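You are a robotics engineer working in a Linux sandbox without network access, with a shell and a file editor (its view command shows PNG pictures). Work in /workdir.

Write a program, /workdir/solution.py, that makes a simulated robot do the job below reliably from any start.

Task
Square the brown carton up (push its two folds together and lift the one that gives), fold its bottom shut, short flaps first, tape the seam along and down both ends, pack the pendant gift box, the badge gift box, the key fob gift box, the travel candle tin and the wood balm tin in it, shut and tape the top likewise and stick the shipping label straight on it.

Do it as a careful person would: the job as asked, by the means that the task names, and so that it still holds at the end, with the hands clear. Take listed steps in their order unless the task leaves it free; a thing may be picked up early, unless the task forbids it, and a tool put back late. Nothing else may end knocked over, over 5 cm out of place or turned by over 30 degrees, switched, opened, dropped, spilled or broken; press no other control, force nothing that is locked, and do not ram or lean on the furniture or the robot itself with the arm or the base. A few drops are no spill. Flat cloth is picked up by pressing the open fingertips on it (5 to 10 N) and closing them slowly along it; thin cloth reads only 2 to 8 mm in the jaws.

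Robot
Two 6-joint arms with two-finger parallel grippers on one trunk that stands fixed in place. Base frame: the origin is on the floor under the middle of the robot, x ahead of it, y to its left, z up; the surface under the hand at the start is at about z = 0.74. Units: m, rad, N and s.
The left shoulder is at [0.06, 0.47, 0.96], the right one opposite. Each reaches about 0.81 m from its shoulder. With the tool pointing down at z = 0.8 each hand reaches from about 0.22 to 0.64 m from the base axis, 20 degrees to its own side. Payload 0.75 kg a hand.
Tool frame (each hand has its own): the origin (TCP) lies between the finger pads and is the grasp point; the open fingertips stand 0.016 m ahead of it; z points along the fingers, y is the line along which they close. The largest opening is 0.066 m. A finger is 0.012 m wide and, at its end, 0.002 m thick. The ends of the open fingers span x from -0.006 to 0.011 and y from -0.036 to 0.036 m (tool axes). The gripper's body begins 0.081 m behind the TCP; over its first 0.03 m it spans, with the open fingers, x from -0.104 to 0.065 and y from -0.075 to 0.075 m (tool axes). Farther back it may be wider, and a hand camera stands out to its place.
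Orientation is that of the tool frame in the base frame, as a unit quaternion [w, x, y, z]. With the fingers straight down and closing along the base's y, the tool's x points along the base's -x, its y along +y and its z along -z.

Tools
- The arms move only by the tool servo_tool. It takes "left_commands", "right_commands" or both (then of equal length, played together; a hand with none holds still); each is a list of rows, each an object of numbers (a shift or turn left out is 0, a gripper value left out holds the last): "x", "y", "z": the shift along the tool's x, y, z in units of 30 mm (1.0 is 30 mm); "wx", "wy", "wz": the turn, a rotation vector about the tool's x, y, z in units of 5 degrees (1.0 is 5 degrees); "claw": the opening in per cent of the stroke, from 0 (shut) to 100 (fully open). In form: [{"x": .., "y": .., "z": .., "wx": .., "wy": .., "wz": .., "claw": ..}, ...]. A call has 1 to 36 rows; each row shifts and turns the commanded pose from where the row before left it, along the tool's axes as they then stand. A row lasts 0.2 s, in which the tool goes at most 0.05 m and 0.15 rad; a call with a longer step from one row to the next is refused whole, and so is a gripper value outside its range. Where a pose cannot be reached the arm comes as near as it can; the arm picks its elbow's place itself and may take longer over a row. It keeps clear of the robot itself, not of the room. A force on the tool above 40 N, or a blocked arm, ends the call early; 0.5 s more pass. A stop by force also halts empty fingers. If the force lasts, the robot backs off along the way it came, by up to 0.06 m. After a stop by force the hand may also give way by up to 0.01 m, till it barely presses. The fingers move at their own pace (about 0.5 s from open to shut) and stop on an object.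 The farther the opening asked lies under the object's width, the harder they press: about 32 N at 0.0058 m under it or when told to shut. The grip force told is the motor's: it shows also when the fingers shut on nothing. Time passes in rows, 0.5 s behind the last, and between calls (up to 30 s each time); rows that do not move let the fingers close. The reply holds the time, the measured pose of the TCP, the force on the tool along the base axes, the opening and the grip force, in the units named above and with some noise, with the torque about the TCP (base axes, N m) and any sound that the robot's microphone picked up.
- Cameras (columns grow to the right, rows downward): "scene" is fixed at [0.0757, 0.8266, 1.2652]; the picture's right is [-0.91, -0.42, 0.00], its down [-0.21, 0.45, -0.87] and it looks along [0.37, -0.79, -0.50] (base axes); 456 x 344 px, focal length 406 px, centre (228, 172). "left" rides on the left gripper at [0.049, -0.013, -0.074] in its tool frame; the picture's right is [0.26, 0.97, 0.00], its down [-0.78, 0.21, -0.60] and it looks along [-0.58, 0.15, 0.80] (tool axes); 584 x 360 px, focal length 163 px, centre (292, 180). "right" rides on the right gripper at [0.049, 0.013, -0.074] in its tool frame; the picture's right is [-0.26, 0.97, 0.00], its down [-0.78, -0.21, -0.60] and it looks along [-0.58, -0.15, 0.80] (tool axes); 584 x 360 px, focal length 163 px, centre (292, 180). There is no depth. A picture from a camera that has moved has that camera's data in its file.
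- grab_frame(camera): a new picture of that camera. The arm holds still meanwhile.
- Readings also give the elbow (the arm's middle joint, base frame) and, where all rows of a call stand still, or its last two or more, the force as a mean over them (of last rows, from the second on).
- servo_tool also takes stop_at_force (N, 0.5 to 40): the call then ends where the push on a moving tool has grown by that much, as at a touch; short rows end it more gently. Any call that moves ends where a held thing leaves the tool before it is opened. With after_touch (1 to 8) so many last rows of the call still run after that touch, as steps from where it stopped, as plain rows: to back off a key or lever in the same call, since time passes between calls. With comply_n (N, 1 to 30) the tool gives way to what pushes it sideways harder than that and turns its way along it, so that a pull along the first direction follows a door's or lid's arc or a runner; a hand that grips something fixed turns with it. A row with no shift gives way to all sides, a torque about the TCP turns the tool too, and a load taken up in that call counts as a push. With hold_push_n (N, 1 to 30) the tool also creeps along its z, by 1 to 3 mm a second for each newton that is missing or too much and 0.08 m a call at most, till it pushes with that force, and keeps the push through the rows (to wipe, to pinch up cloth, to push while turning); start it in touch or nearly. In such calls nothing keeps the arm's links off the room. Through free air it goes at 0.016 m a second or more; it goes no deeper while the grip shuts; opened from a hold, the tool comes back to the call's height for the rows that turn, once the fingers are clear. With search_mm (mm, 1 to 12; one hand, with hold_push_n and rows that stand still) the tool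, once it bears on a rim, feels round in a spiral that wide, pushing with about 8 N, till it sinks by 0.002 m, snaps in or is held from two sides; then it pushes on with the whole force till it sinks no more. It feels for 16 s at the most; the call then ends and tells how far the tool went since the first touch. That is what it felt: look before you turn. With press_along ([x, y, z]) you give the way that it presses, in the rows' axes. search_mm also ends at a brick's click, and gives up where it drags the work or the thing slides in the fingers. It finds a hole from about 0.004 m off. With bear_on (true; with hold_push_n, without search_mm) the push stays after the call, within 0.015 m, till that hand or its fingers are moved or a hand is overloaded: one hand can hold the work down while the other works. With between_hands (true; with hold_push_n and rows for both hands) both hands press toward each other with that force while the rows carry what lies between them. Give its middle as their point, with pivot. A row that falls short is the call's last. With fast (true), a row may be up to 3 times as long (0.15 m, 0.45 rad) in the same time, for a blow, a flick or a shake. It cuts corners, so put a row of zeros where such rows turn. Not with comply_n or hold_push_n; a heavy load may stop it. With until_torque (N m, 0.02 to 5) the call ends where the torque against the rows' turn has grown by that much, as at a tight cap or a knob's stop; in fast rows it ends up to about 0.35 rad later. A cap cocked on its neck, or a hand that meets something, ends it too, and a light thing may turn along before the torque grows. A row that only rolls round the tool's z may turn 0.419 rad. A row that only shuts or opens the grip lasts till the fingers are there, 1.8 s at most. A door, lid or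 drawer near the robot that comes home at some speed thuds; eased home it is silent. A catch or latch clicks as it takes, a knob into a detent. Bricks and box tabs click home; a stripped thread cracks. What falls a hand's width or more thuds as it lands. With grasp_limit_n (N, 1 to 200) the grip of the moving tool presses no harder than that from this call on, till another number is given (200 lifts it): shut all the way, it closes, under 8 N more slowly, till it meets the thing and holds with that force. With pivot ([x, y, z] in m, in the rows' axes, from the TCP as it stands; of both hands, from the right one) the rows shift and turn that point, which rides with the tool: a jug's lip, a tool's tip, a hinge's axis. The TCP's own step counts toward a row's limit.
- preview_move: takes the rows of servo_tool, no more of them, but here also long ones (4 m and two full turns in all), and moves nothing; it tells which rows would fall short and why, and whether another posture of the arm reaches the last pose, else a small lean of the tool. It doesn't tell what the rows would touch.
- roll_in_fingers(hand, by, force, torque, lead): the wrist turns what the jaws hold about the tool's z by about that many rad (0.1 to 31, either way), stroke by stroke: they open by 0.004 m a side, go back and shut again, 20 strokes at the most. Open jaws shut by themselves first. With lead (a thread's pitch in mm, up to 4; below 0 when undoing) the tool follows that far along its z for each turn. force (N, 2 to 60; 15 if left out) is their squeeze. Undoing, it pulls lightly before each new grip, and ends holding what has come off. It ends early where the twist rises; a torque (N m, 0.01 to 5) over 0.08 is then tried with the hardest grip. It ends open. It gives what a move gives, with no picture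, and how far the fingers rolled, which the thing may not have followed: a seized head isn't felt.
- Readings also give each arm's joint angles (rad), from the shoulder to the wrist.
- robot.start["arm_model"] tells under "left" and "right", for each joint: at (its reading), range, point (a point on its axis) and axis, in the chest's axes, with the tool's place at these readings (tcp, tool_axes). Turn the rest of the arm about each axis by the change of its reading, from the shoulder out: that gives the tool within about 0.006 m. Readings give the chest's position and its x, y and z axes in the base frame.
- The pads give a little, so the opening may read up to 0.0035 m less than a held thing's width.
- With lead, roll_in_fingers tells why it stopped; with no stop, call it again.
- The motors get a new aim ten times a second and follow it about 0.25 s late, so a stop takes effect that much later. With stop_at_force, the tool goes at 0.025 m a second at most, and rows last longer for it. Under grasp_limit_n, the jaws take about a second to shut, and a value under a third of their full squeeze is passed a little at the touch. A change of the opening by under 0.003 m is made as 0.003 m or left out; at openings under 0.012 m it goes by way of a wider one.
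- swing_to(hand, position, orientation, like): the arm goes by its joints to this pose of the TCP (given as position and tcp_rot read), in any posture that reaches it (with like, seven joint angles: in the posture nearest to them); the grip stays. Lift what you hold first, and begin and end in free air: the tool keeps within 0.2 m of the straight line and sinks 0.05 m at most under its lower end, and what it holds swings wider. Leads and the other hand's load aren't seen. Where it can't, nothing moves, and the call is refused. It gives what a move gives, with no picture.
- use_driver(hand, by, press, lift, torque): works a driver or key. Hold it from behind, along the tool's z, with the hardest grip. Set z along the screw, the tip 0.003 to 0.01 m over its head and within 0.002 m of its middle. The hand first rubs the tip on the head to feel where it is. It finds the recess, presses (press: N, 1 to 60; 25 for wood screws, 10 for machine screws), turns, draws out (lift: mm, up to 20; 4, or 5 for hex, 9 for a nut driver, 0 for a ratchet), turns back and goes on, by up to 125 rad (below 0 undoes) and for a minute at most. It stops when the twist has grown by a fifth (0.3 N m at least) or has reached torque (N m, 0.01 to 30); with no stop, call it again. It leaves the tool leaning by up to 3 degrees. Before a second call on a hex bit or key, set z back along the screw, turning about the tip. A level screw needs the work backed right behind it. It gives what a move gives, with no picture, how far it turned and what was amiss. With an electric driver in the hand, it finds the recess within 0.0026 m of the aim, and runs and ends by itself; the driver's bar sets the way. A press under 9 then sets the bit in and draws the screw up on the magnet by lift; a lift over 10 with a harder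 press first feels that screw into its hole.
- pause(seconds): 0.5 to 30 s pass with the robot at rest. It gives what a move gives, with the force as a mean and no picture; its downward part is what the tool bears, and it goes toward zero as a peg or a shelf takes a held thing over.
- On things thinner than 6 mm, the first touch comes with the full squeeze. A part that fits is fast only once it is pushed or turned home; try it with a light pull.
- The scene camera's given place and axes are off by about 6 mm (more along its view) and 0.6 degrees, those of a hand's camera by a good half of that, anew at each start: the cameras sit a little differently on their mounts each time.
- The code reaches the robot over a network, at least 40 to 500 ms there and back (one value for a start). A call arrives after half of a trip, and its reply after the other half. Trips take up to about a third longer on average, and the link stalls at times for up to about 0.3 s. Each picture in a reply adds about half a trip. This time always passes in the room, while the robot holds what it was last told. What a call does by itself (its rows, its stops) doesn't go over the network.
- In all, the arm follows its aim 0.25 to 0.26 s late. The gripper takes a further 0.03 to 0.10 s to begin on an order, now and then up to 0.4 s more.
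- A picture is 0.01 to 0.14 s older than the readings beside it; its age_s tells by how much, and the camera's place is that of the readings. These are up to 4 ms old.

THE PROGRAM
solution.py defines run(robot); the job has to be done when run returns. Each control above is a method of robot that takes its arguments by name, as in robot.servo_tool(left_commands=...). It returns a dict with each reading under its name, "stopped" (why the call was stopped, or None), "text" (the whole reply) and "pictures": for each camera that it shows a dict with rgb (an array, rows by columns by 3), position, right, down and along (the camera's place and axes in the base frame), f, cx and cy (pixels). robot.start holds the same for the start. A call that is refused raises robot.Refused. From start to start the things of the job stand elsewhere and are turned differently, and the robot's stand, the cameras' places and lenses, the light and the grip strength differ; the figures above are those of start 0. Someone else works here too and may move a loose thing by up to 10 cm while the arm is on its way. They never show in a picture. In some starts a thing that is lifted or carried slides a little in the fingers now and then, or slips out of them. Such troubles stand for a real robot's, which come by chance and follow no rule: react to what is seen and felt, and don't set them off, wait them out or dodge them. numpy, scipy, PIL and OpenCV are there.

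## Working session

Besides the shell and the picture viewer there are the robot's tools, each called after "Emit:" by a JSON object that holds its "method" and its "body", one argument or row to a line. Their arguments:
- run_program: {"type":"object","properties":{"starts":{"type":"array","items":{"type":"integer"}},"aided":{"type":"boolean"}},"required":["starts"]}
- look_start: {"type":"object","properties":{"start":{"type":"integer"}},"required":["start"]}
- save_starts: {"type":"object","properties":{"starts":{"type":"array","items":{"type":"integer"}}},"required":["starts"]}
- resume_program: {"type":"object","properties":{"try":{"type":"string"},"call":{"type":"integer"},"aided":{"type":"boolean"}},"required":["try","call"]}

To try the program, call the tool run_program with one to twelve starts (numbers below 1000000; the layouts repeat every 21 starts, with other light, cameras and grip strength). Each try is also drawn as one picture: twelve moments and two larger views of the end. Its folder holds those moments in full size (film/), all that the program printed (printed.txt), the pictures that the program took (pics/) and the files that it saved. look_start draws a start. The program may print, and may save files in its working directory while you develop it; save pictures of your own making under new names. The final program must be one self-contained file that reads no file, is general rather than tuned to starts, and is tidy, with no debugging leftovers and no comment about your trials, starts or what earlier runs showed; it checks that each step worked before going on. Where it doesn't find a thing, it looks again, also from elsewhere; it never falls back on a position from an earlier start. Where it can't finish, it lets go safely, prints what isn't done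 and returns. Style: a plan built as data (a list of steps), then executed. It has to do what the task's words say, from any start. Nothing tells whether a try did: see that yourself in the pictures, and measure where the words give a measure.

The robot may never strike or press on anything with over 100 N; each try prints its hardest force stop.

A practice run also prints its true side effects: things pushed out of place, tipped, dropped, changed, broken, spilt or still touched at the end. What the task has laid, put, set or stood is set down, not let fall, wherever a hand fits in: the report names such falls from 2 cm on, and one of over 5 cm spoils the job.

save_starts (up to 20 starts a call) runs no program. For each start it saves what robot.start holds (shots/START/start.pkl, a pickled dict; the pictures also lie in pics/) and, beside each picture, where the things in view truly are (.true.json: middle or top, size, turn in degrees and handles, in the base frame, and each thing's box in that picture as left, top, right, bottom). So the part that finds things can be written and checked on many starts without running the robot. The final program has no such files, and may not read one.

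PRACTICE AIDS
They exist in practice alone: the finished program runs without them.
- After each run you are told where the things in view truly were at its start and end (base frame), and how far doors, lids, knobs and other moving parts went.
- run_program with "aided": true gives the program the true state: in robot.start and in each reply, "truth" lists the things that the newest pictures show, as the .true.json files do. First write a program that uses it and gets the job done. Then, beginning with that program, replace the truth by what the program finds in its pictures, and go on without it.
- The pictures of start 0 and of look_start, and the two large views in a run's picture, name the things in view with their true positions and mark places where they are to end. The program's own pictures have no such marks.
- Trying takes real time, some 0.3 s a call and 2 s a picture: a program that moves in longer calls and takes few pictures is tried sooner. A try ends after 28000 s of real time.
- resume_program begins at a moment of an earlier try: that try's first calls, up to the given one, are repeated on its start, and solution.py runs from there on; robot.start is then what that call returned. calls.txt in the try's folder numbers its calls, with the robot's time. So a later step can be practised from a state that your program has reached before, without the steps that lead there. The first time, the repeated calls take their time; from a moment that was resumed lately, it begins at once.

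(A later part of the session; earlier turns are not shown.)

```bash
cd /workdir; ls; ls w w/src; wc -l w/src/*; ls runs | tail -20
```

```text
pics
runs
shots
solution.py
start0
w
w:
a.png
b.png
base.py
bot.py
c.png
c1.py
c2.py
c3.py
c4.py
c5.py
c6.py
c7.py
c8.py
c9.py
camfit.pkl
dabs.py
dev.py
dry.py
g.py
gunseq.py
lg.py
lib.py
mc.py
mk.py
mk.sh
mont.py
r.py
rect.py
rep.py
s1.py
s2.py
s3.py
seq.py
sq.py
src
stiff.py
t1.py
t2.py
t3.py
t4.py
td.py
truth.py
v.py
vis.py

w/src:
1_geometry.py
2_vision.py
3_things.py
4_calibration.py
5_motion.py
6_setup.py
7_carton.py
8_taping.py
8a_packing.py
8b_label.py
9_plan.py
  177 w/src/1_geometry.py
  227 w/src/2_vision.py
  139 w/src/3_things.py
   50 w/src/4_calibration.py
  218 w/src/5_motion.py
  209 w/src/6_setup.py
  158 w/src/7_carton.py
  239 w/src/8_taping.py
  102 w/src/8a_packing.py
  120 w/src/8b_label.py
   76 w/src/9_plan.py
 1715 total
083_start4
084_start4
085_start4
086_start4
087_start4
088_start4
089_start0
089_start1
089_start2
089_start3
089_start6
089_start8
090_start1
090_start10
090_start11
090_start2
090_start3
090_start6
090_start8
090_start9
```

```bash
cd /workdir; cat w/src/1_* w/src/2_* 
```

```text
"""Set a flat carton up, pack five things in it, tape it shut and label it.

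The job is the list PLAN at the end of this file. Lengths are in m, forces in N, poses are
4 x 4 matrices in the base frame, and angles are in degrees except for joint angles.
"""
from contextlib import suppress
from dataclasses import dataclass, field, replace
from functools import partial
from itertools import product

import cv2
import numpy as np
from numpy.linalg import inv, norm
from scipy.spatial.transform import Rotation

X, Y, Z = np.eye(3)
HANDS = ("left", "right")
SIDE = {"left": 1, "right": -1}
TABLE = 0.74


class Trouble(Exception):
    """A step did not come out as it should."""


class Blocked(Trouble):
    """A move was stopped on its way."""


# ---------------------------------------------------------------- geometry

def vec(*values):
    return np.array(values, float)


def unit(v):
    return v / norm(v)


def sin(angle):
    return np.sin(np.radians(angle))


def cos(angle):
    return np.cos(np.radians(angle))


def wrap(angle, period=360):
    return (angle + period / 2) % period - period / 2


def heading(v):
    return np.degrees(np.arctan2(v[1], v[0]))


def shift(*p):
    T = np.eye(4)
    T[:3, 3] = p if len(p) == 3 else p[0]
    return T


def spin(w):
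    """The turn by a rotation vector (rad)."""
    T = np.eye(4)
    T[:3, :3] = cv2.Rodrigues(np.asarray(w, float))[0]
    return T


def turn(axis, angle):
    return spin(axis * np.radians(angle))


def turn_about(point, axis, angle):
    return shift(point) @ turn(axis, angle) @ shift(-point)


def axes(x, y, z):
    T = np.eye(4)
    T[:3, :3] = np.column_stack([x, y, z])
    return T


def pointing(z, x):
    """Axes with this z, and with their x as near as can be to this x."""
    z = unit(z)
    x = unit(x - z * (x @ z))
    return axes(x, np.cross(z, x), z)


def place(T):
    return T[:3, 3].copy()


def attitude(T):
    return shift(-place(T)) @ T


def apply(T, points):
    return points @ T[:3, :3].T + T[:3, 3]


def along(T, v):
    return T[:3, :3] @ v


def rotvec(T):
    return Rotation.from_matrix(T[:3, :3]).as_rotvec()


def nudge(x):
    """The pose made of a shift and a rotation vector."""
    return shift(x[:3]) @ spin(x[3:6])


def slide(T, x):
    """T shifted on the table by x[0] and x[1] and turned by x[2] about its own middle."""
    return shift(x[0], x[1], 0) @ turn_about(place(T), Z, x[2]) @ T


def blend(A, B, t):
    return shift((1 - t) * place(A) + t * place(B)) @ attitude(A) @ spin(t * rotvec(inv(A) @ B))


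def apart(A, B):
    """Distance (m) and angle (rad) between two poses."""
    return norm(place(A) - place(B)), norm(rotvec(inv(A) @ B))


DOWN = axes(-X, Y, -Z)


# ---------------------------------------------------------------- kinematics

SHOULDER = {"left": vec(0.06, 0.47, 0.96), "right": vec(0.06, -0.47, 0.96)}
JOINT_SIGN = {"left": vec(-1, 1, 1, -1, 1, -1), "right": np.ones(6)}
JOINT_LOW = vec(-3.054, -1.815, 0.035, -3.054, -1.833, -3.054)
JOINT_HIGH = vec(3.054, 1.222, 3.107, 3.054, 2.199, 3.054)
UPPER_ARM, FOREARM, HAND = vec(0.06, 0, 0.3), 0.3, 0.2
FLANGE = axes(-Z, Y, X)


def chain(hand, q):
    """The tool's pose, and a point on each joint's axis with that axis."""
    T, points, lines = shift(SHOULDER[hand]), [], []
    links = (0 * X, UPPER_ARM, X * FOREARM, 0 * X, 0 * X, X * HAND)
    angles = q * JOINT_SIGN[hand] - vec(0, 0, np.pi / 2, 0, 0, 0)
    for axis, angle, link, sign in zip((Z, Y, Y, X, Y, X), angles, links, JOINT_SIGN[hand]):
        points.append(T[:3, 3])
        lines.append(along(T, axis) * sign)
        T = T @ spin(axis * angle) @ shift(link)
    return T @ FLANGE, np.array(points), np.array(lines)


def forward(hand, q):
    return chain(hand, q)[0]


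def inverse(hand, T, near):
    """The joint angles for a tool pose, with the wrist bent the same way as in `near`."""
    wrist = apply(T, -Z * HAND) - SHOULDER[hand]
    upper, lean = norm(UPPER_ARM), np.arctan2(UPPER_ARM[0], UPPER_ARM[2])
    bend = np.arccos(np.clip((wrist @ wrist - upper**2 - FOREARM**2) / (2 * upper * FOREARM), -1, 0.97))
    dip = np.arctan2(-wrist[2], norm(wrist[:2]))
    pitch = dip - np.arctan2(FOREARM * np.sin(bend), upper + FOREARM * np.cos(bend))
    yaw = np.arctan2(wrist[1], wrist[0])
    M = inv(spin(Z * yaw) @ spin(Y * (pitch + bend))) @ T @ inv(FLANGE)
    s = 1 if near[4] > 0 else -1
    return JOINT_SIGN[hand] * vec(
        yaw, pitch + np.pi / 2 - lean, bend + lean, np.arctan2(s * M[1, 0], -s * M[2, 0]),
        s * np.arccos(np.clip(M[0, 0], -1, 1)), np.arctan2(s * M[0, 1], s * M[0, 2]))


def torques(hand, q, point, force):
    """The joint torques that a force at a point of the tool frame makes."""
    T, points, lines = chain(hand, q)
    return np.cross(lines, apply(T, point) - points) @ force


# ---------------------------------------------------------------- vision

def ramp(a, low, high):
    return np.clip((a - low) / (high - low), 0, 1)


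def hue(middle, width, low, high):
    return lambda u, v, b: ramp(np.hypot(u, v), low, high) * ramp(-abs(wrap(heading((u, v)) - middle)), -width - 10, -width)


# How much a pixel looks like each material, from u = log(red / green), v = log(green / blue)
# and its brightness, all taken against the table's colour.
COLOURS = {
    "card": lambda u, v, b: ramp(0.62 * u + 0.78 * v, 0.09, 0.19) * ramp(v - 0.55 * u, -0.02, 0.04),
    "dark": lambda u, v, b: ramp(-b, -0.62, -0.3),
    "slate": lambda u, v, b: ramp(-v, 0.06, 0.13) * ramp(-b, -0.85, -0.6),
    "white": lambda u, v, b: ramp(-v, 0.03, 0.08) * ramp(b, 0.7, 1.1),
    "red": lambda u, v, b: ramp(u - abs(v), 0.15, 0.4),
    "orange": hue(58, 14, 0.3, 0.5),
    "yellow": hue(86, 10, 0.2, 0.7),
    "green": hue(130, 28, 0.08, 0.3),
    "teal": hue(190, 15, 0.15, 0.5),
    "purple": hue(290, 14, 0.2, 0.5),
    "pink": hue(328, 16, 0.12, 0.32),
}


class View:
    """A picture with its camera's pose (x right, y down, z along the view)."""

    def __init__(self, picture, white=None):
        self.rgb = picture["rgb"]
        self.height, self.width = self.rgb.shape[:2]
        self.told = shift(picture["position"]) @ axes(picture["right"], picture["down"], picture["along"])
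        self.pose = self.told
        self.focal = picture["f"]
        self.centre = vec(picture["cx"], picture["cy"]) - 0.5
        logs = np.log(cv2.GaussianBlur(self.rgb.astype(np.float32), (0, 0), 0.7) + 6)
        self.white = self.table_colour(logs) if white is None else white
        logs -= self.white
        self.u, self.v = logs[..., 0] - logs[..., 1], logs[..., 1] - logs[..., 2]
        self.bright = np.exp(logs.max(2))
        self.maps = {}

    def table_colour(self, logs):
        spots = self.on_plane(self.pixels(), TABLE)
        logs = logs[(abs(spots[..., 0] - 0.465) < 0.195) & (abs(spots[..., 1]) < 0.45)]
        logs = logs[logs.mean(1) > np.log(70)]
        logs = logs[logs.sum(1) >= np.percentile(logs.sum(1), 55)]
        hues = logs[:, :2] - logs[:, 1:]
        mode = np.median(hues, 0)
        for _ in range(5):
            near = norm(hues - mode, axis=1) < 0.05
            mode = hues[near].mean(0)
        return np.median(logs[near], 0)

    def pixels(self):
        return np.dstack(np.meshgrid(np.arange(self.width), np.arange(self.height))).astype(float)

    def on_plane(self, pixels, z):
        rays = np.concatenate([(pixels - self.centre) / self.focal, np.ones(pixels.shape[:-1] + (1,))], -1)
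        rays = rays @ self.pose[:3, :3].T
        return place(self.pose) + rays * ((z - self.pose[2, 3]) / np.minimum(rays[..., 2:], -1e-6))

    def local(self, points):
        return (points - self.pose[:3, 3]) @ self.pose[:3, :3]

    def pixel(self, local):
        return self.centre + self.focal * local[..., :2] / np.maximum(local[..., 2:], 1e-3)

    def colour(self, name):
        """A map from 0 to 1; not a number where the robot hides the view."""
        if name not in self.maps:
            likeness = COLOURS[name](self.u, self.v, self.bright)
            if name not in ("dark", "slate", "white", "red"):
                likeness = np.where(self.bright < 0.385, np.nan, likeness)
            self.maps[name] = likeness.astype(np.float32)
        return self.maps[name]


def sample(image, pixels):
    pixels = np.clip(pixels, -9, 9999).astype(np.float32)
    return cv2.remap(image, pixels, None, cv2.INTER_LINEAR, borderMode=cv2.BORDER_CONSTANT, borderValue=np.nan)


CUBE_EDGES = [(i, i | bit) for i in range(8) for bit in (1, 2, 4) if not i & bit]


def block(xs, ys, zs):
    return np.array([[x, y, z] for x in xs for y in ys for z in zs], float)


def box(xs, ys, zs):
    return block(xs, ys, zs), CUBE_EDGES


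def prism(outline, zs):
    corners, n = np.array([(x, y, z) for z in zs for x, y in outline]), len(outline)
    rims = [(k + i, k + (i + 1) % n) for k in range(0, len(corners), n) for i in range(n)]
    return corners, rims + [(i, i + n) for i in range(len(corners) - n)]


def drum(x, y, radius, zs):
    return prism([(x + radius * cos(a), y + radius * sin(a)) for a in range(0, 360, 12)], zs)


class Shape:
    """Convex parts of one colour, with points spread along their edges."""

    def __init__(self, colour, parts, step=0.006):
        self.colour = colour
        self.corners = np.vstack([corners for corners, _ in parts])
        spots, first = [], 0
        for number, (corners, edges) in enumerate(parts):
            for i, j in edges:
                n = max(1, int(norm(corners[i] - corners[j]) / step))
                spots += [(first + i, first + j, number, (k + 0.5) / n) for k in range(n)]
            first += len(corners)
        spots = np.array(spots)
        self.i, self.j, self.part = spots[:, :3].astype(int).T
        self.t = spots[:, 3:]
        self.owner = np.concatenate([[n] * len(corners) for n, (corners, _) in enumerate(parts)])

    def points(self, corners, which=slice(None)):
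        return corners[self.i[which]] * (1 - self.t[which]) + corners[self.j[which]] * self.t[which]

    def draw(self, view, corners):
        mask, points = np.zeros((view.height, view.width), np.uint8), self.points(corners)
        for n in range(self.owner[-1] + 1):
            part = np.vstack([points[self.part == n], corners[self.owner == n]])
            part = part[part[:, 2] > 0.015]
            if len(part) > 2:
                cv2.fillConvexPoly(mask, cv2.convexHull(np.round(view.pixel(part) * 8).astype(np.int32)), 1, shift=3)
        return mask.astype(np.float32)


@dataclass
class Sighting:
    """A shape in a view; corners(x) gives its corners in the camera's frame for the unknowns x."""
    view: View
    shape: Shape
    corners: callable

    def match(self, x, reach):
        """Look for the colour's edge within `reach` pixels of each point of the outline."""
        view, shape, corners = self.view, self.shape, self.corners(x)
        points = shape.points(corners)
        pixels = view.pixel(points)
        run = view.pixel(points + (corners[shape.j] - corners[shape.i]) * 1e-3) - pixels
        normals = np.c_[run[:, 1], -run[:, 0]] / (norm(run, axis=1)[:, None] + 1e-12)
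        sides = sample(shape.draw(view, corners), np.stack([pixels + 1.6 * normals, pixels - 1.6 * normals], 1))
        which = np.where((points[:, 2] > 0.03) & (abs(sides[:, 0] - sides[:, 1]) > 0.6))[0]
        self.which, self.normals, self.edge, self.visible = which, normals[which], pixels[which], 0
        if not len(which):
            return
        normals = normals[which] * np.sign(sides[which, 1] - sides[which, 0])[:, None]
        steps = np.arange(-reach - 4, reach + 5)
        profile = sample(view.colour(shape.colour), pixels[which, None] + normals[:, None] * steps[:, None])
        windows = np.lib.stride_tricks.sliding_window_view(profile, 9, 1)
        drop = np.nan_to_num(windows @ vec(1, 1, 1, 1, 0, -1, -1, -1, -1) / 4, nan=-1)
        best, rows = (drop - 0.25 * abs(steps[4:-4]) / reach).argmax(1), np.arange(len(which))
        w, found = windows[rows, best], drop[rows, best] > 0.45
        fine = (w[:, 1:8].sum(1) - 3.5 * (w[:, 0] + w[:, 8])) / np.maximum(w[:, 0] - w[:, 8], 0.3)
        self.which, self.normals = which[found], normals[found]
        self.edge = (pixels[which] + normals * (best - reach + fine)[:, None])[found]
        self.visible = int((~np.isnan(windows[:, reach]).any(1)).sum())

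    def misses(self, x):
        pixels = self.view.pixel(self.shape.points(self.corners(x), self.which))
        return ((pixels - self.edge) * self.normals).sum(1)


@dataclass
class Fit:
    x: np.ndarray
    spread: np.ndarray
    hits: int
    share: float


def fit(sightings, spread, reaches=(24, 24, 16, 10, 6, 4, 4), x=None):
    """The unknowns that lay the outlines on the pictures' edges; each is 0 give or take its spread."""
    spread = np.asarray(spread, float)
    x = np.zeros(len(spread)) if x is None else x

    def misses(x):
        return np.concatenate([s.misses(x) for s in sightings])

    for reach in reaches:
        for s in sightings:
            s.match(x, reach)
        r, width = misses(x), max(reach / 4, 1.2)
        slopes = np.column_stack([(misses(x + 1e-3 * step) - r) / 1e-3 for step in np.diag(spread)])
        for _ in range(3):
            weighted = slopes.T / (2 * width * (1 + (r / width) ** 2)) ** 2
            normal = weighted @ slopes + np.eye(len(x))
            x = x - spread * np.linalg.solve(normal, weighted @ r + x / spread)
            r = misses(x)
    hits = int((abs(r) < 2).sum())
    return Fit(x, spread * np.sqrt(np.diag(inv(normal))), hits, hits / max(sum(s.visible for s in sightings), 1))


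def fit_world(views, shapes, pose, spread, **options):
    """As fit, for rigid shapes that have the pose(x) in the base frame."""
    return fit([Sighting(v, shape, lambda x, v=v, shape=shape: v.local(apply(pose(x), shape.corners)))
                for v in views for shape in shapes], spread, **options)


def spot(views, shapes, height, yaws):
    """A rough pose for shapes that lie on the table: where they cover the most of their colours."""
    cell = 0.005
    xs, ys = np.arange(0.15, 0.8, cell), np.arange(-0.6, 0.6, cell)
    scores = np.zeros((len(yaws), len(xs), len(ys)), np.float32)
    for shape in shapes:
        ground = np.dstack([*np.meshgrid(xs, ys, indexing="ij"), np.full(scores.shape[1:], TABLE + height + shape.corners[:, 2].mean())])
        votes = np.zeros(scores.shape[1:], np.float32)
        for view in views:
            local = view.local(ground)
            votes += np.nan_to_num(sample(view.colour(shape.colour), view.pixel(local)) - 0.25) * (local[..., 2] > 0.05)
        for score, yaw in zip(scores, yaws):
            corners, patch = apply(turn(Z, yaw), shape.corners)[:, 1::-1] / cell + 50, np.zeros((101, 101), np.float32)
            for n in range(shape.owner[-1] + 1):
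                cv2.fillConvexPoly(patch, cv2.convexHull(np.round(corners[shape.owner == n]).astype(np.int32)), 1)
            score += cv2.filter2D(votes, -1, patch / patch.sum(), borderType=cv2.BORDER_CONSTANT)
    k, i, j = np.unravel_index(scores.argmax(), scores.shape)
    return shift(xs[i], ys[j], TABLE + height) @ turn(Z, yaws[k])
```

```bash
cd /workdir; cat w/src/3_* w/src/4_* 
```

```text
# ---------------------------------------------------------------- the things

# The carton's frame lies in its middle: x along the seam, y across it, z from bottom to top.
LENGTH, WIDTH, HEIGHT, BOARD, FLAP = 0.22, 0.15, 0.101, 0.0035, 0.075
LYING = axes(Y, Z, X)
LONG, SHORT = (0, 2), (1, 3)


@dataclass
class Carton:
    pose: np.ndarray
    squared: float = 2
    flaps: dict = field(default_factory=dict)

    def boards(self):
        """Corners of the walls and flaps; flaps maps (end, wall) to the angle it is folded in by."""
        rise = WIDTH * vec(-cos(self.squared), sin(self.squared), 0)
        ring = [vec(-LENGTH / 2, -WIDTH / 2, 0), vec(LENGTH / 2, -WIDTH / 2, 0)]
        ring += [ring[1] + rise, ring[0] + rise]
        boards = []
        for wall in range(4):
            a, b = ring[wall], ring[(wall + 1) % 4]
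            half, short = norm(b - a) / 2, wall % 2
            T = self.pose @ shift((a + b) / 2) @ turn(Z, heading(b - a))
            thick = (-BOARD / 2, BOARD / 2) if short else (-BOARD + 0.0005, 0.0005)
            hinge, inset = (0.0475, 0.004) if short else (0.051, 0.0035)
            boards.append(apply(T, block((-half, half), thick, (-HEIGHT / 2, HEIGHT / 2))))
            for end in (-1, 1):
                F = T @ shift(0, sum(thick) / 2, end * hinge) @ turn(X, -end * self.flaps.get((end, wall), 0))
                boards.append(apply(F, block((inset - half, half - inset), (-BOARD / 2, BOARD / 2), (0, end * FLAP))))
        return boards

    def corners(self):
        return np.vstack(self.boards())

    def deck(self):
        """Level axes in the carton's middle, with y along the seam and to the robot's left."""
        return shift(apply(self.pose, -X * WIDTH / 2 * cos(self.squared))) @ turn(Z, heading(self.pose[:3, 0]) - 90)

    def upper_end(self):
        return 1 if self.pose[2, 2] > 0 else -1

    def long_flaps(self):
        return np.array([self.flaps.get((self.upper_end(), wall), 0) for wall in LONG])

    def folded(self, walls, angle):
        """The carton with the upper flaps of these walls at this angle."""
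        return replace(self, flaps={**self.flaps, **{(self.upper_end(), wall): angle for wall in walls}})


CARTON = Shape("card", [(board, CUBE_EDGES) for board in Carton(np.eye(4)).boards()])
FLAT_MIDDLE = shift(-WIDTH / 2, -WIDTH / 2 - 0.003, 0)
FLAT = Shape("card", [(board, CUBE_EDGES) for board in Carton(LYING @ inv(FLAT_MIDDLE)).boards()])
FLAT_YAWS = range(-75, 76, 3)


def flat_carton(on_table):
    """The flat carton with the middle of its outline at this pose."""
    return Carton(on_table @ LYING @ inv(FLAT_MIDDLE))


@dataclass
class Thing:
    """Something that lies on the table; its frame is `height` above it."""
    name: str
    shapes: list
    height: float
    yaws: range
    width: float = 0
    symmetry: int = 360

    def outline(self, pose):
        return np.vstack([shape.points(apply(pose, shape.corners)) for shape in self.shapes])

    def match(self, view, pose):
        """How well the thing fits the picture near this pose, from 0 to 1, and where it fits best."""
        result = fit_world([view], self.shapes, lambda x: slide(pose, x), (0.02, 0.02, 10), reaches=(12, 12, 8, 6, 4, 4))
        return result.share * (result.hits >= 12), slide(pose, result.x)

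    def shows(self, view, pose):
        """Whether the thing's colour fills its outline at this pose."""
        shape = self.shapes[0]
        mask = shape.draw(view, view.local(apply(pose, shape.corners)))
        print('   shows %.2f' % ((COLOURS[shape.colour](view.u, view.v, view.bright) * mask).sum() / (mask.sum() + 1)), end='')
        return (COLOURS[shape.colour](view.u, view.v, view.bright) * mask).sum() > 0.25 * mask.sum()

    def find(self, view, expected=None):
        """The thing's pose, or None if it is not in sight."""
        share, pose = (0, None) if expected is None else self.match(view, expected)
        if share < 0.7:
            rough = spot([view], self.shapes, self.height, self.yaws)
            share, pose = max([(share, pose)] + [self.match(view, slide(rough, (0, 0, yaw))) for yaw in (0, 25, -25, 90)],
                              key=lambda pair: pair[0])
        return pose if share > 0.55 else None


def gift_box(name, colour, *size):
    parts = [box(*[(-side / 2, side / 2) for side in size])]
    return Thing(name, [Shape(colour, parts, 0.004)], size[2] / 2, range(-90, 90, 10), size[1], 90 if size[0] == size[1] else 180)


def tin(name, colour, radius, height):
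    """A tin is known by the coloured disc on its lid."""
    return Thing(name, [Shape(colour, [drum(0, 0, radius - 0.0027, (height / 2,))], 0.004)], height / 2, range(1), 2 * radius, 20)


PENDANT = gift_box("pendant gift box", "teal", 0.06, 0.045, 0.026)
BADGE = gift_box("badge gift box", "yellow", 0.052, 0.052, 0.032)
KEY_FOB = gift_box("key fob gift box", "purple", 0.075, 0.046, 0.022)
CANDLE = tin("travel candle tin", "pink", 0.025, 0.038)
BALM = tin("wood balm tin", "green", 0.0225, 0.024)

# The tape gun's frame lies in the middle of its handle: x toward the roller, y toward the roll.
HANDLE = prism([(a * y, a * z) for a in (1, -1) for y, z in ((0.01, -0.012), (0.01, 0.012), (0.006, 0.016), (-0.006, 0.016))],
               (-0.058, 0.07))
HUB = vec(0.129, 0.026, 0)
HANDLE_AND_HUB = Shape("red", [(np.roll(HANDLE[0], 1, 1), HANDLE[1]), drum(*HUB[:2], 0.0365, (0.0245,))], 0.003)
TAPE_ROLL = Shape("orange", [drum(*HUB[:2], 0.053, (-0.024, 0.024))])
GUN = Thing("red tape gun", [HANDLE_AND_HUB, TAPE_ROLL], 0.029, range(-180, 180, 6))
ROLLER, ROLLER_RADIUS = vec(0.2335, -0.032, 0), 0.013
GUN_WEIGHT, GUN_BALANCE = 4.5, vec(0.115, 0.015, 0)

# The label's frame lies in its middle, with y from its free end toward the back of the feeder.
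LABEL_HALF = vec(0.038, 0.057)
PAPER = Shape("white", [prism(LABEL_HALF * vec((1, 1), (-1, 1), (-1, -1), (1, -1)), (0,))], 0.004)
FEEDER = Shape("slate", [box((-0.058, 0.058), (-0.023, 0.083), (-0.073, -0.002))], 0.012)
LABEL = Thing("shipping label", [PAPER, FEEDER], 0.075, range(-170, -9, 10))
THINGS = (PENDANT, BADGE, KEY_FOB, CANDLE, BALM, GUN, LABEL)


def fingertip(side):
    tip = block((-0.002, 0.0083), side * vec(0.0334, 0.0337), (0.0158,))
    root = block((-0.0073, 0.0143), side * vec(0.0336, 0.047), (-0.014,))
    return np.vstack([tip, root]), [(0, 1), (0, 2), (1, 3), (2, 3), (0, 4), (1, 5), (2, 6), (3, 7)]


OPEN_FINGERS = Shape("dark", [fingertip(1), fingertip(-1)], step=0.002)


# ---------------------------------------------------------------- calibration

@dataclass
class Calibration:
    """What the joint readings and the cameras' told poses are off by."""
    offset: dict = field(default_factory=lambda: {hand: np.zeros(6) for hand in HANDS})
    mount: dict = field(default_factory=lambda: {name: np.eye(4) for name in HANDS + ("scene",)})

    SPREAD = 2 * ([0.03, 0.01, 0.01, 0.07, 0.03, 0.07] + [0.004] * 3 + [0.005] * 3) + [0.008] * 3 + [0.01] * 3

    @classmethod
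    def of(cls, x):
        return cls({"left": x[:6], "right": x[12:18]},
                   {"left": nudge(x[6:12]), "right": nudge(x[18:24]), "scene": nudge(x[24:30])})

    def tool(self, view):
        return forward(view.camera, view.joints + self.offset[view.camera])

    def in_tool(self, view):
        return view.in_tool @ self.mount[view.camera]

    def pose(self, view):
        if view.camera == "scene":
            return view.told @ self.mount["scene"]
        return self.tool(view) @ self.in_tool(view)


def calibrate(views):
    """Fit the arms' and cameras' errors to pictures of the flat carton and the open fingers."""
    rough, cache = spot(views, [FLAT], 0, FLAT_YAWS), {}

    def state(x):
        if x.tobytes() not in cache:
            cache.clear()
            cache[x.tobytes()] = Calibration.of(x), apply(slide(rough, x[30:]), FLAT.corners)
        return cache[x.tobytes()]

    def carton_in(view):
        return Sighting(view, FLAT, lambda x: apply(inv(state(x)[0].pose(view)), state(x)[1]))

    def fingers_in(view):
        return Sighting(view, OPEN_FINGERS, lambda x: apply(inv(state(x)[0].in_tool(view)), OPEN_FINGERS.corners))

    sightings = [carton_in(v) for v in views] + [fingers_in(v) for v in views if v.camera != "scene"]
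    result = fit(sightings, Calibration.SPREAD + [0.03, 0.03, 6], reaches=(40, 40, 30, 20, 12, 8, 5, 4, 4))
    if result.share < 0.75:
        raise Trouble("the pictures of the flat carton do not agree")
    return Calibration.of(result.x), flat_carton(slide(rough, result.x[30:]))
```

```bash
cd /workdir; cat w/src/5_* w/src/6_* 
```

```text
# ---------------------------------------------------------------- motion

STIFFNESS = vec(75, 250, 220, 75, 150, 13)            # N m / rad
FRICTION = vec(1.8, 13.0, 8.0, 4.0, 4.0, 3.8) / 1000  # rad that a joint trails its command
SAG = vec(0, 0.045, 0.016, 0.113, 0.13, 0)            # rad / m of the hand's lever
TIP = vec(0.003, 0, 0.016)
FINGER = 0.033


@dataclass
class Goal:
    """A true pose of the tool, and the force that it is to push with at a point of the tool."""
    pose: np.ndarray
    push: np.ndarray = field(default_factory=lambda: np.zeros(3))
    at: np.ndarray = field(default_factory=TIP.copy)

    def moved(self, T):
        return replace(self, pose=T @ self.pose, push=along(T, self.push))

    def toward(self, other, t):
        pose = blend(self.pose @ shift(other.at), other.pose @ shift(other.at), t) @ shift(-other.at)
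        return Goal(pose, (1 - t) * self.push + t * other.push, other.at)


def tip(point, way, push=0 * Z, at=TIP):
    """The goal that brings the fingertips (or the tool's point `at`) to a point."""
    return Goal(shift(point) @ attitude(way) @ shift(-at), np.array(push, float), at)


class Arm:
    """Turns true joint angles into commands that allow for offsets, friction, sag and loads."""

    def __init__(self, hand, read):
        self.hand = hand
        self.offset = np.zeros(6)
        self.weight, self.weight_at = 0, np.zeros(3)
        self.anchor(read)

    def anchor(self, q):
        self.q = self.strained = q
        self.goal = Goal(forward(self.hand, q))
        self.sent = forward(self.hand, q - self.offset)
        self.slack, self.trim = np.zeros(6), np.zeros(6)

    def solve(self, pose, near=None):
        q = inverse(self.hand, pose, self.q if near is None else near)
        read = q - self.offset
        if apart(forward(self.hand, q), pose)[0] > 0.004 or (read < JOINT_LOW).any() or (read > JOINT_HIGH).any():
            raise Trouble(f"the {self.hand} arm cannot reach {place(pose).round(2)}")
        return q

    def command(self, q, goal):
        load = torques(self.hand, q, goal.at, goal.push) + torques(self.hand, q, self.weight_at, Z * self.weight)
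        strained = q + self.trim + load / STIFFNESS
        self.slack = np.clip(self.slack + (strained - self.strained) / 0.0015, -1, 1)
        self.q, self.goal, self.strained = q, goal, strained
        lift = SAG * torques(self.hand, q, -Z * 0.12, Z)
        return forward(self.hand, strained - self.offset + self.slack * FRICTION + lift)

    def row(self, pose):
        step, self.sent = inv(self.sent) @ pose, pose
        values = np.r_[place(step) / 0.03, np.degrees(rotvec(step)) / 5]
        return dict(zip(("x", "y", "z", "wx", "wy", "wz"), values.tolist()))


class Rig:
    """The robot's arms, cameras and microphone."""

    def __init__(self, robot):
        self.robot, self.reading, self.sounds = robot, robot.start, []
        self.calibration = Calibration()
        self.arms = {hand: Arm(hand, self.read(hand)) for hand in HANDS}
        self.whites = {name: View(picture).white for name, picture in robot.start["pictures"].items()}

    def call(self, tool, **arguments):
        reply = getattr(self.robot, tool)(**arguments)
        self.sounds += [line for line in reply["text"].splitlines() if line.startswith("heard")]
        if "left_position" in reply:
            self.reading = reply
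        return reply

    def heard(self, sound):
        """Whether this sound has come since it was last asked."""
        heard, self.sounds = any(sound in line for line in self.sounds), []
        return heard

    def read(self, hand):
        return np.delete(self.reading[hand + "_joint angles"], 2)

    def joints(self, hand):
        return self.read(hand) + self.arms[hand].offset

    def tool(self, hand):
        return forward(hand, self.joints(hand))

    def goal(self, hand):
        return self.arms[hand].goal

    def gap(self, hand):
        return self.reading[hand + "_finger_gap"]

    def adopt(self, calibration):
        self.calibration = calibration
        for hand, arm in self.arms.items():
            change, arm.offset = calibration.offset[hand] - arm.offset, calibration.offset[hand]
            arm.q, arm.strained = arm.q + change, arm.strained + change
            arm.goal = Goal(forward(hand, arm.q))

    def look(self, camera):
        view = View(self.call("grab_frame", camera=camera)["pictures"][camera], self.whites[camera])
        view.camera = camera
        if camera in HANDS:
            view.joints = self.read(camera)
            view.in_tool = inv(forward(camera, view.joints)) @ view.told
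        view.pose = self.calibration.pose(view)
        return view

    def send(self, tracks, claw, **options):
        """Send tracks as rows; returns why the robot stopped, if it did."""
        poses = {hand: [self.arms[hand].command(*step) for step in track] for hand, track in tracks.items()}
        rows = {hand: [] for hand in tracks}
        for step in zip(*poses.values()):
            ends = {hand: (self.arms[hand].sent, pose) for hand, pose in zip(poses, step)}
            parts = int(max(max(np.divide(apart(*pair), (0.045, 0.14))) for pair in ends.values())) + 1
            for hand, pair in ends.items():
                rows[hand] += [self.arms[hand].row(blend(*pair, (k + 1) / parts)) for k in range(parts)]
        for hand, opening in claw.items():
            if opening is not None:
                rows[hand][0]["claw"] = float(opening)
        for first in range(0, max(map(len, rows.values())), 36):
            commands = {hand + "_commands": rows[hand][first:first + 36] for hand in rows}
            reply = self.call("servo_tool", **commands, **options)
            if reply["stopped"] or "out of reach" in reply["text"]:
                return reply["stopped"] or "a pose is out of reach"

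    def play(self, tracks, claw=None, **options):
        """Play, for each hand, a list of (joint angles, goal); the lists are equally long.

        Joint friction alone can read as a force stop, so a move is taken up again after one.
        """
        claw = claw if isinstance(claw, dict) else dict.fromkeys(tracks, claw)
        for _ in range(5):
            idle = {hand: (arm.q, arm.goal) for hand, arm in self.arms.items()}
            why = self.send(tracks, claw, **options)
            if not why:
                return
            for hand in HANDS:
                self.swing(hand, self.joints(hand))
            distances = sum(norm([q - self.joints(hand) for q, _ in track], axis=1) for hand, track in tracks.items())
            tracks = {hand: tracks.get(hand, [idle[hand]] * len(distances))[distances.argmin():] for hand in HANDS}
        raise Blocked(why)

    def move(self, *stages, step=0.02, swivel=0.08, **options):
        """Go in straight lines through stages, each of them a goal for one hand or both."""
        tracks = {hand: [(self.arms[hand].q, self.goal(hand))] for hand in stages[0]}
        for stage in stages:
            n = int(max(max(np.divide(apart(tracks[h][-1][1].pose, stage[h].pose), (step, swivel))) for h in tracks)) + 1
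            for hand, track in tracks.items():
                q, start = track[-1]
                for k in range(n):
                    goal = start.toward(stage[hand], (k + 1) / n)
                    track.append((self.arms[hand].solve(goal.pose, q), goal))
        self.play({hand: track[1:] for hand, track in tracks.items()}, **options)

    def travel(self, *stages, step=0.035, swivel=0.12, **options):
        """Go through free air by the joints; a stage gives each hand a goal or joint angles."""
        tracks = {hand: [self.arms[hand].q] for hand in stages[0]}
        for stage in stages:
            ends, n = {}, 1
            for hand, track in tracks.items():
                end = stage[hand]
                ends[hand] = self.arms[hand].solve(end.pose, track[-1]) if isinstance(end, Goal) else np.array(end)
                poses = [forward(hand, q) for q in np.linspace(track[-1], ends[hand], 11)]
                n = max(n, 1 + int(10 * max(max(np.divide(apart(*p), (step, swivel))) for p in zip(poses, poses[1:]))))
            for hand, track in tracks.items():
                track += list(np.linspace(track[-1], ends[hand], n + 1)[1:])
        for hand in tracks:
            self.arms[hand].trim = np.zeros(6)
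        self.play({h: [(q, Goal(forward(h, q))) for q in track[1:]] for h, track in tracks.items()}, **options)

    def swing(self, hand, q):
        """A joint move by the robot itself: it can flip the wrist, and it sets the command anew."""
        arm = self.arms[hand]
        arm.anchor(q)
        arm.sent = arm.command(q, arm.goal)
        why = self.call("swing_to", hand=hand, position=place(arm.sent).tolist(),
                        orientation=np.roll(Rotation.from_matrix(arm.sent[:3, :3]).as_quat(), 1).tolist(),
                        like=np.insert(q - arm.offset, 2, 0).tolist())["stopped"]
        if why:
            arm.anchor(self.joints(hand))
            raise Blocked(why)

    def hold(self, *hands, **options):
        self.play({hand: [(self.arms[hand].q, self.goal(hand))] for hand in hands}, **options)

    def grip(self, hand, opening, limit=200):
        self.hold(hand, claw=opening, grasp_limit_n=limit)

    def miss(self, hand):
        """How far the point that the goal is about lies from where it should."""
        goal = self.goal(hand)
        return apply(self.tool(hand), goal.at) - apply(goal.pose, goal.at)

    def settle(self, *hands, within=0.0012):
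        """Take out what friction has left, in free air."""
        for _ in range(3):
            astray = [hand for hand in hands if norm(self.miss(hand)) > within]
            if not astray:
                return
            for hand in astray:
                self.arms[hand].trim += 0.7 * (self.arms[hand].q - self.joints(hand))
            self.hold(*astray)

    def nudge(self, step=0.02, claw=None, **shifts):
        """Shift hands from their goals, and end their push."""
        self.move({h: Goal(shift(d) @ self.goal(h).pose) for h, d in shifts.items()}, step=step, claw=claw)


# ---------------------------------------------------------------- setting the carton up

REST = (0.18, -0.26, 2.05, 0.0, 1.35, 0.18)
SURVEY = [(0.64, 0.0, 2.15, 0.9, 0.55, -0.2), (0.99, 0.45, 1.38, -0.3, 1.1, -2.0), (0.4, 0.5, 1.44, 0.75, 1.45, -0.4),
          (0.46, 0.6, 1.3, 0.84, 1.16, 1.65), (1.15, 0.5, 1.26, -0.37, 1.12, 1.2), (0.9, 0.45, 1.45, 0.05, 0.6, 1.2)]
LOOKOUTS = [REST, (0.3, 0.15, 1.4, 0.0, 1.5, 0.3), (0.7, 0.1, 1.5, 0.0, 1.45, -0.6), (-0.3, 0.0, 1.7, 0.0, 1.4, 0.6)]
FLAT_PLACE = shift(0.405, 0.02, TABLE)


class Job:
    """What is known about the work so far."""

    def __init__(self, robot):
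        self.rig = Rig(robot)
        self.carton = None
        self.places = {}
        self.gun_home = self.gun_in_tool = None
        self.put_back = {}


def both(goal_of):
    return {hand: goal_of(SIDE[hand]) for hand in HANDS}


def leaning(side, tilt):
    """The tool pointing down, with its wrist leant out to this side."""
    return turn(X, -side * tilt) @ DOWN


def tilted(way, azimuth, tilt):
    """The attitude nearest to `way` whose wrist is leant from upright toward this azimuth."""
    z = -vec(sin(tilt) * cos(azimuth), sin(tilt) * sin(azimuth), cos(tilt))
    axis = np.cross(way[:3, 2], z)
    return spin(axis / max(norm(axis), 1e-9) * np.arctan2(norm(axis), way[:3, 2] @ z)) @ attitude(way)


def homeward(hand, pose, tilt):
    return tilted(pose, heading(SHOULDER[hand] - place(pose)), tilt)


def survey(job):
    rig = job.rig
    for hand in reversed(HANDS):
        rig.swing(hand, vec(*REST))
    for attempt in range(3):
        views = [rig.look("scene")]
        for hand in HANDS:
            for q in SURVEY:
                rig.travel({hand: q}, claw=100)
                views.append(rig.look(hand))
            rig.travel({hand: REST})
        try:
            calibration, job.carton = calibrate(views)
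            rig.adopt(calibration)
            return search(job, THINGS)
        except Trouble:
            if attempt == 2:
                raise


def watch(job, y=None):
    """Bring both hands to where their cameras see the carton from above and from both sides."""
    y = place(job.carton.pose)[1] if y is None else y
    job.rig.travel(both(lambda s: tip(vec(0.35, 0.6 * y + s * 0.21, 1.03), leaning(s, 20))), claw=100)


def match_carton(views, carton, squared, flaps):
    up = carton.upper_end()

    def guess(x):
        angles = {(up, wall): carton.flaps.get((up, wall), 0) + x[4 + wall] for wall in range(4)}
        return Carton(slide(carton.pose, x), carton.squared + x[3], {**carton.flaps, **angles})

    spread = np.r_[0.03, 0.03, 8, squared, flaps, flaps] + 1e-6
    result = fit([Sighting(v, CARTON, lambda x, v=v: v.local(guess(x).corners())) for v in views], spread)
    return result.share * (result.hits > 60), guess(result.x)


def track(job, cameras=HANDS + ("scene",), guesses=None, squared=0, flaps=(0, 0)):
    """Bring the carton's place on the table up to date; returns the pictures that were taken for it.

    `squared` and `flaps` tell how unsure the angles of its walls and of its upper long and short flaps are.
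    """
    views, guesses = [job.rig.look(camera) for camera in cameras], guesses or [job.carton]
    best = (0, None)
    for (x, y), guess in product(sorted(product(np.linspace(-0.1, 0.1, 5), repeat=2), key=norm)[:21], guesses):
        found = match_carton(views, replace(guess, pose=shift(x, y, 0) @ guess.pose), squared, flaps)
        best = max(best, found, key=lambda pair: pair[0])
        if best[0] > 0.75 and guess is guesses[-1]:
            break
    print(' m%.2f' % best[0], end='')
    if best[0] < 0.58:
        raise Trouble("the carton does not look as it should")
    job.carton = best[1]
    return views


def search(job, things, hands=HANDS):
    """Look from one place after another, till it is known where each of these things lies."""
    rig = job.rig
    for lookout, hand in product(LOOKOUTS, hands):
        missing = [thing for thing in things if job.places.get(thing.name) is None]
        if missing:
            rig.travel({hand: lookout}, claw=100)
            view = rig.look(hand)
            rig.travel({hand: REST})
            job.places.update({thing.name: thing.find(view) for thing in missing})
    for thing in things:
        if job.places[thing.name] is None:
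            raise Trouble(f"the {thing.name} is not to be found")


def locate(job, thing, hands=HANDS):
    search(job, [thing], hands)
    return job.places[thing.name]


def approach(job, hand, thing, above):
    """Bring the hand to above(pose) of a thing that may have been moved; returns its pose."""
    for _ in range(6):
        pose = locate(job, thing, [hand])
        job.rig.travel({hand: above(pose)}, claw=100)
        found = job.places[thing.name] = thing.find(job.rig.look(hand), pose)
        if found is not None and apart(found, pose)[0] < 0.012:
            return found
    raise Trouble(f"the {thing.name} is not where it is expected")


def refind_flat(job):
    views = [job.rig.look(camera) for camera in HANDS + ("scene",)]
    for pose in (job.carton.pose @ FLAT_MIDDLE @ inv(LYING), spot(views, [FLAT], 0, FLAT_YAWS)):
        result = fit_world(views, [FLAT], lambda x: slide(pose, x), (0.03, 0.03, 8))
        if result.share > 0.75 and result.hits > 100:
            job.carton = flat_carton(slide(pose, result.x))
            return slide(pose, result.x)
    raise Trouble("the flat carton is lost from sight")


def drag(job, start, end, reach, height, force):
    """Press a fingertip of each hand on the carton, and drag it from one level frame to another."""
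    rig = job.rig

    def fingers(frame, lift, force=0):
        tips = {hand: frame @ shift(0, SIDE[hand] * reach, height + lift) @ DOWN for hand in HANDS}
        return {hand: tip(place(pose), homeward(hand, pose, 28), -Z * force) for hand, pose in tips.items()}

    rig.travel(fingers(start, 0.05), claw=0)
    rig.move(fingers(start, 0.015), fingers(start, 0), fingers(start, 0, force), step=0.008)
    rig.move(*[fingers(blend(start, end, t), 0, force) for t in np.linspace(0.1, 1, 10)], step=0.01, swivel=0.04)
    rig.move(fingers(end, 0), fingers(end, 0.04), step=0.015)
    job.carton = replace(job.carton, pose=end @ inv(start) @ job.carton.pose)


def straighten(job):
    """Bring the flat carton to the middle of the free room."""
    for _ in range(4):
        job.rig.travel(both(lambda s: tip(vec(0.38, 0.03 + s * 0.15, 0.93), leaning(s, 20))), claw=0)
        on_table = refind_flat(job)
        distance, angle = apart(on_table, FLAT_PLACE)
        if distance < 0.012 and angle < 0.05:
            return
        drag(job, on_table, FLAT_PLACE, 0.11, 0.009, 5)
    raise Trouble("the flat carton does not follow the fingers")


PAD = vec(TIP[0], -FINGER, TIP[2])
# The walls' angle, the squeeze, the left and the right tool's tilt, how far the carton has been
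# taken to the right, how far it is tipped up on the left, and how hard the left hand presses down.
SQUARING = [(2, 6, 32, 20, 0, 0, 8), (4, 10, 32, 20, 0, 0, 8), (7, 18, 32, 20, 0, 0, 8), (12, 14, 32, 20, 0, 0, 8),
            (20, 10, 32, 20, 0, 0, 8), (30, 6, 32, 20, 0, 0, 8), (40, 4, 32, 20, 0, 0, 6), (50, 3, 32, 22, 0, 0, 3),
            (56, 3, 32, 24, 0, 0, 0), (60, 3, 32, 25, 0, 2, 0), (64, 3, 32, 26, 0.05, 2, 0), (68, 3, 36, 28, 0.11, 2, 0),
            (80, 3, 44, 35, 0.11, 4, 0), (92, 3, 50, 42, 0.11, 10, 0), (105, 3, 56, 48, 0.11, 16, 0),
            (120, 3, 62, 54, 0.11, 21, 0), (137, 4, 68, 58, 0.11, 25, 0)]
EASING = [(120, 3, 62, 54, 0.11, 21, 0), (105, 2, 56, 48, 0.11, 14, 0), (95, 1, 48, 42, 0.11, 6, 0),
          (88, 0, 44, 38, 0.11, 1, 0)]


def square_up(job):
    """The left fingertips stop the left fold; a right finger pushes the right fold and lifts it.

    The walls are pushed well past square, since they spring back, and are let return gently.
    """
    straighten(job)
    rig, start = job.rig, job.carton
    fold = start.pose @ shift(-LENGTH / 2, -WIDTH / 2 - 0.003, 0) @ inv(LYING)

    def hands(angle, squeeze, left_tilt, right_tilt, drift, tipped, press, play=0, lift=0):
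        T = shift(0, -drift, lift) @ turn(X, tipped)
        left = apply(T, vec(0, LENGTH + 0.001 + play, 0))
        right = apply(T, vec(0, -WIDTH * cos(angle) - play, WIDTH * sin(angle) - 0.001))
        inward = unit(left - right)
        return {"left": tip(left, leaning(1, left_tilt), -squeeze * inward - Z * press).moved(fold),
                "right": tip(right, leaning(-1, right_tilt), squeeze * inward, PAD).moved(fold)}

    rig.travel(hands(2, 0, 32, 20, 0, 0, 0, 0.012, 0.1), claw={"left": 0, "right": 100})
    rig.move(hands(2, 0, 32, 20, 0, 0, 0, 0.012, 0.012))
    rig.settle(*HANDS)
    rig.move(hands(2, 0, 32, 20, 0, 0, 0, 0.006), hands(2, 0, 32, 20, 0, 0, 4), step=0.004)
    for part in (SQUARING[:12], SQUARING[12:], EASING[:2], EASING[2:]):
        rig.move(*[hands(*stage) for stage in part], step=0.007, swivel=0.05)
    rig.nudge(right=vec(0, -0.006, 0.015), step=0.003)
    rig.nudge(left=vec(0, 0.015, 0), right=vec(0, -0.02, 0.02), step=0.008)
    rig.nudge(left=vec(0, 0.03, 0.13), right=vec(0, -0.02, 0.05))
    pose = shift(along(fold, -0.11 * Y)) @ start.pose
    watch(job, place(pose)[1])
    track(job, guesses=[Carton(pose, angle) for angle in (86, 70, 50)], squared=8)
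    if job.carton.squared < 65:
        raise Trouble("the walls have sprung back")
```

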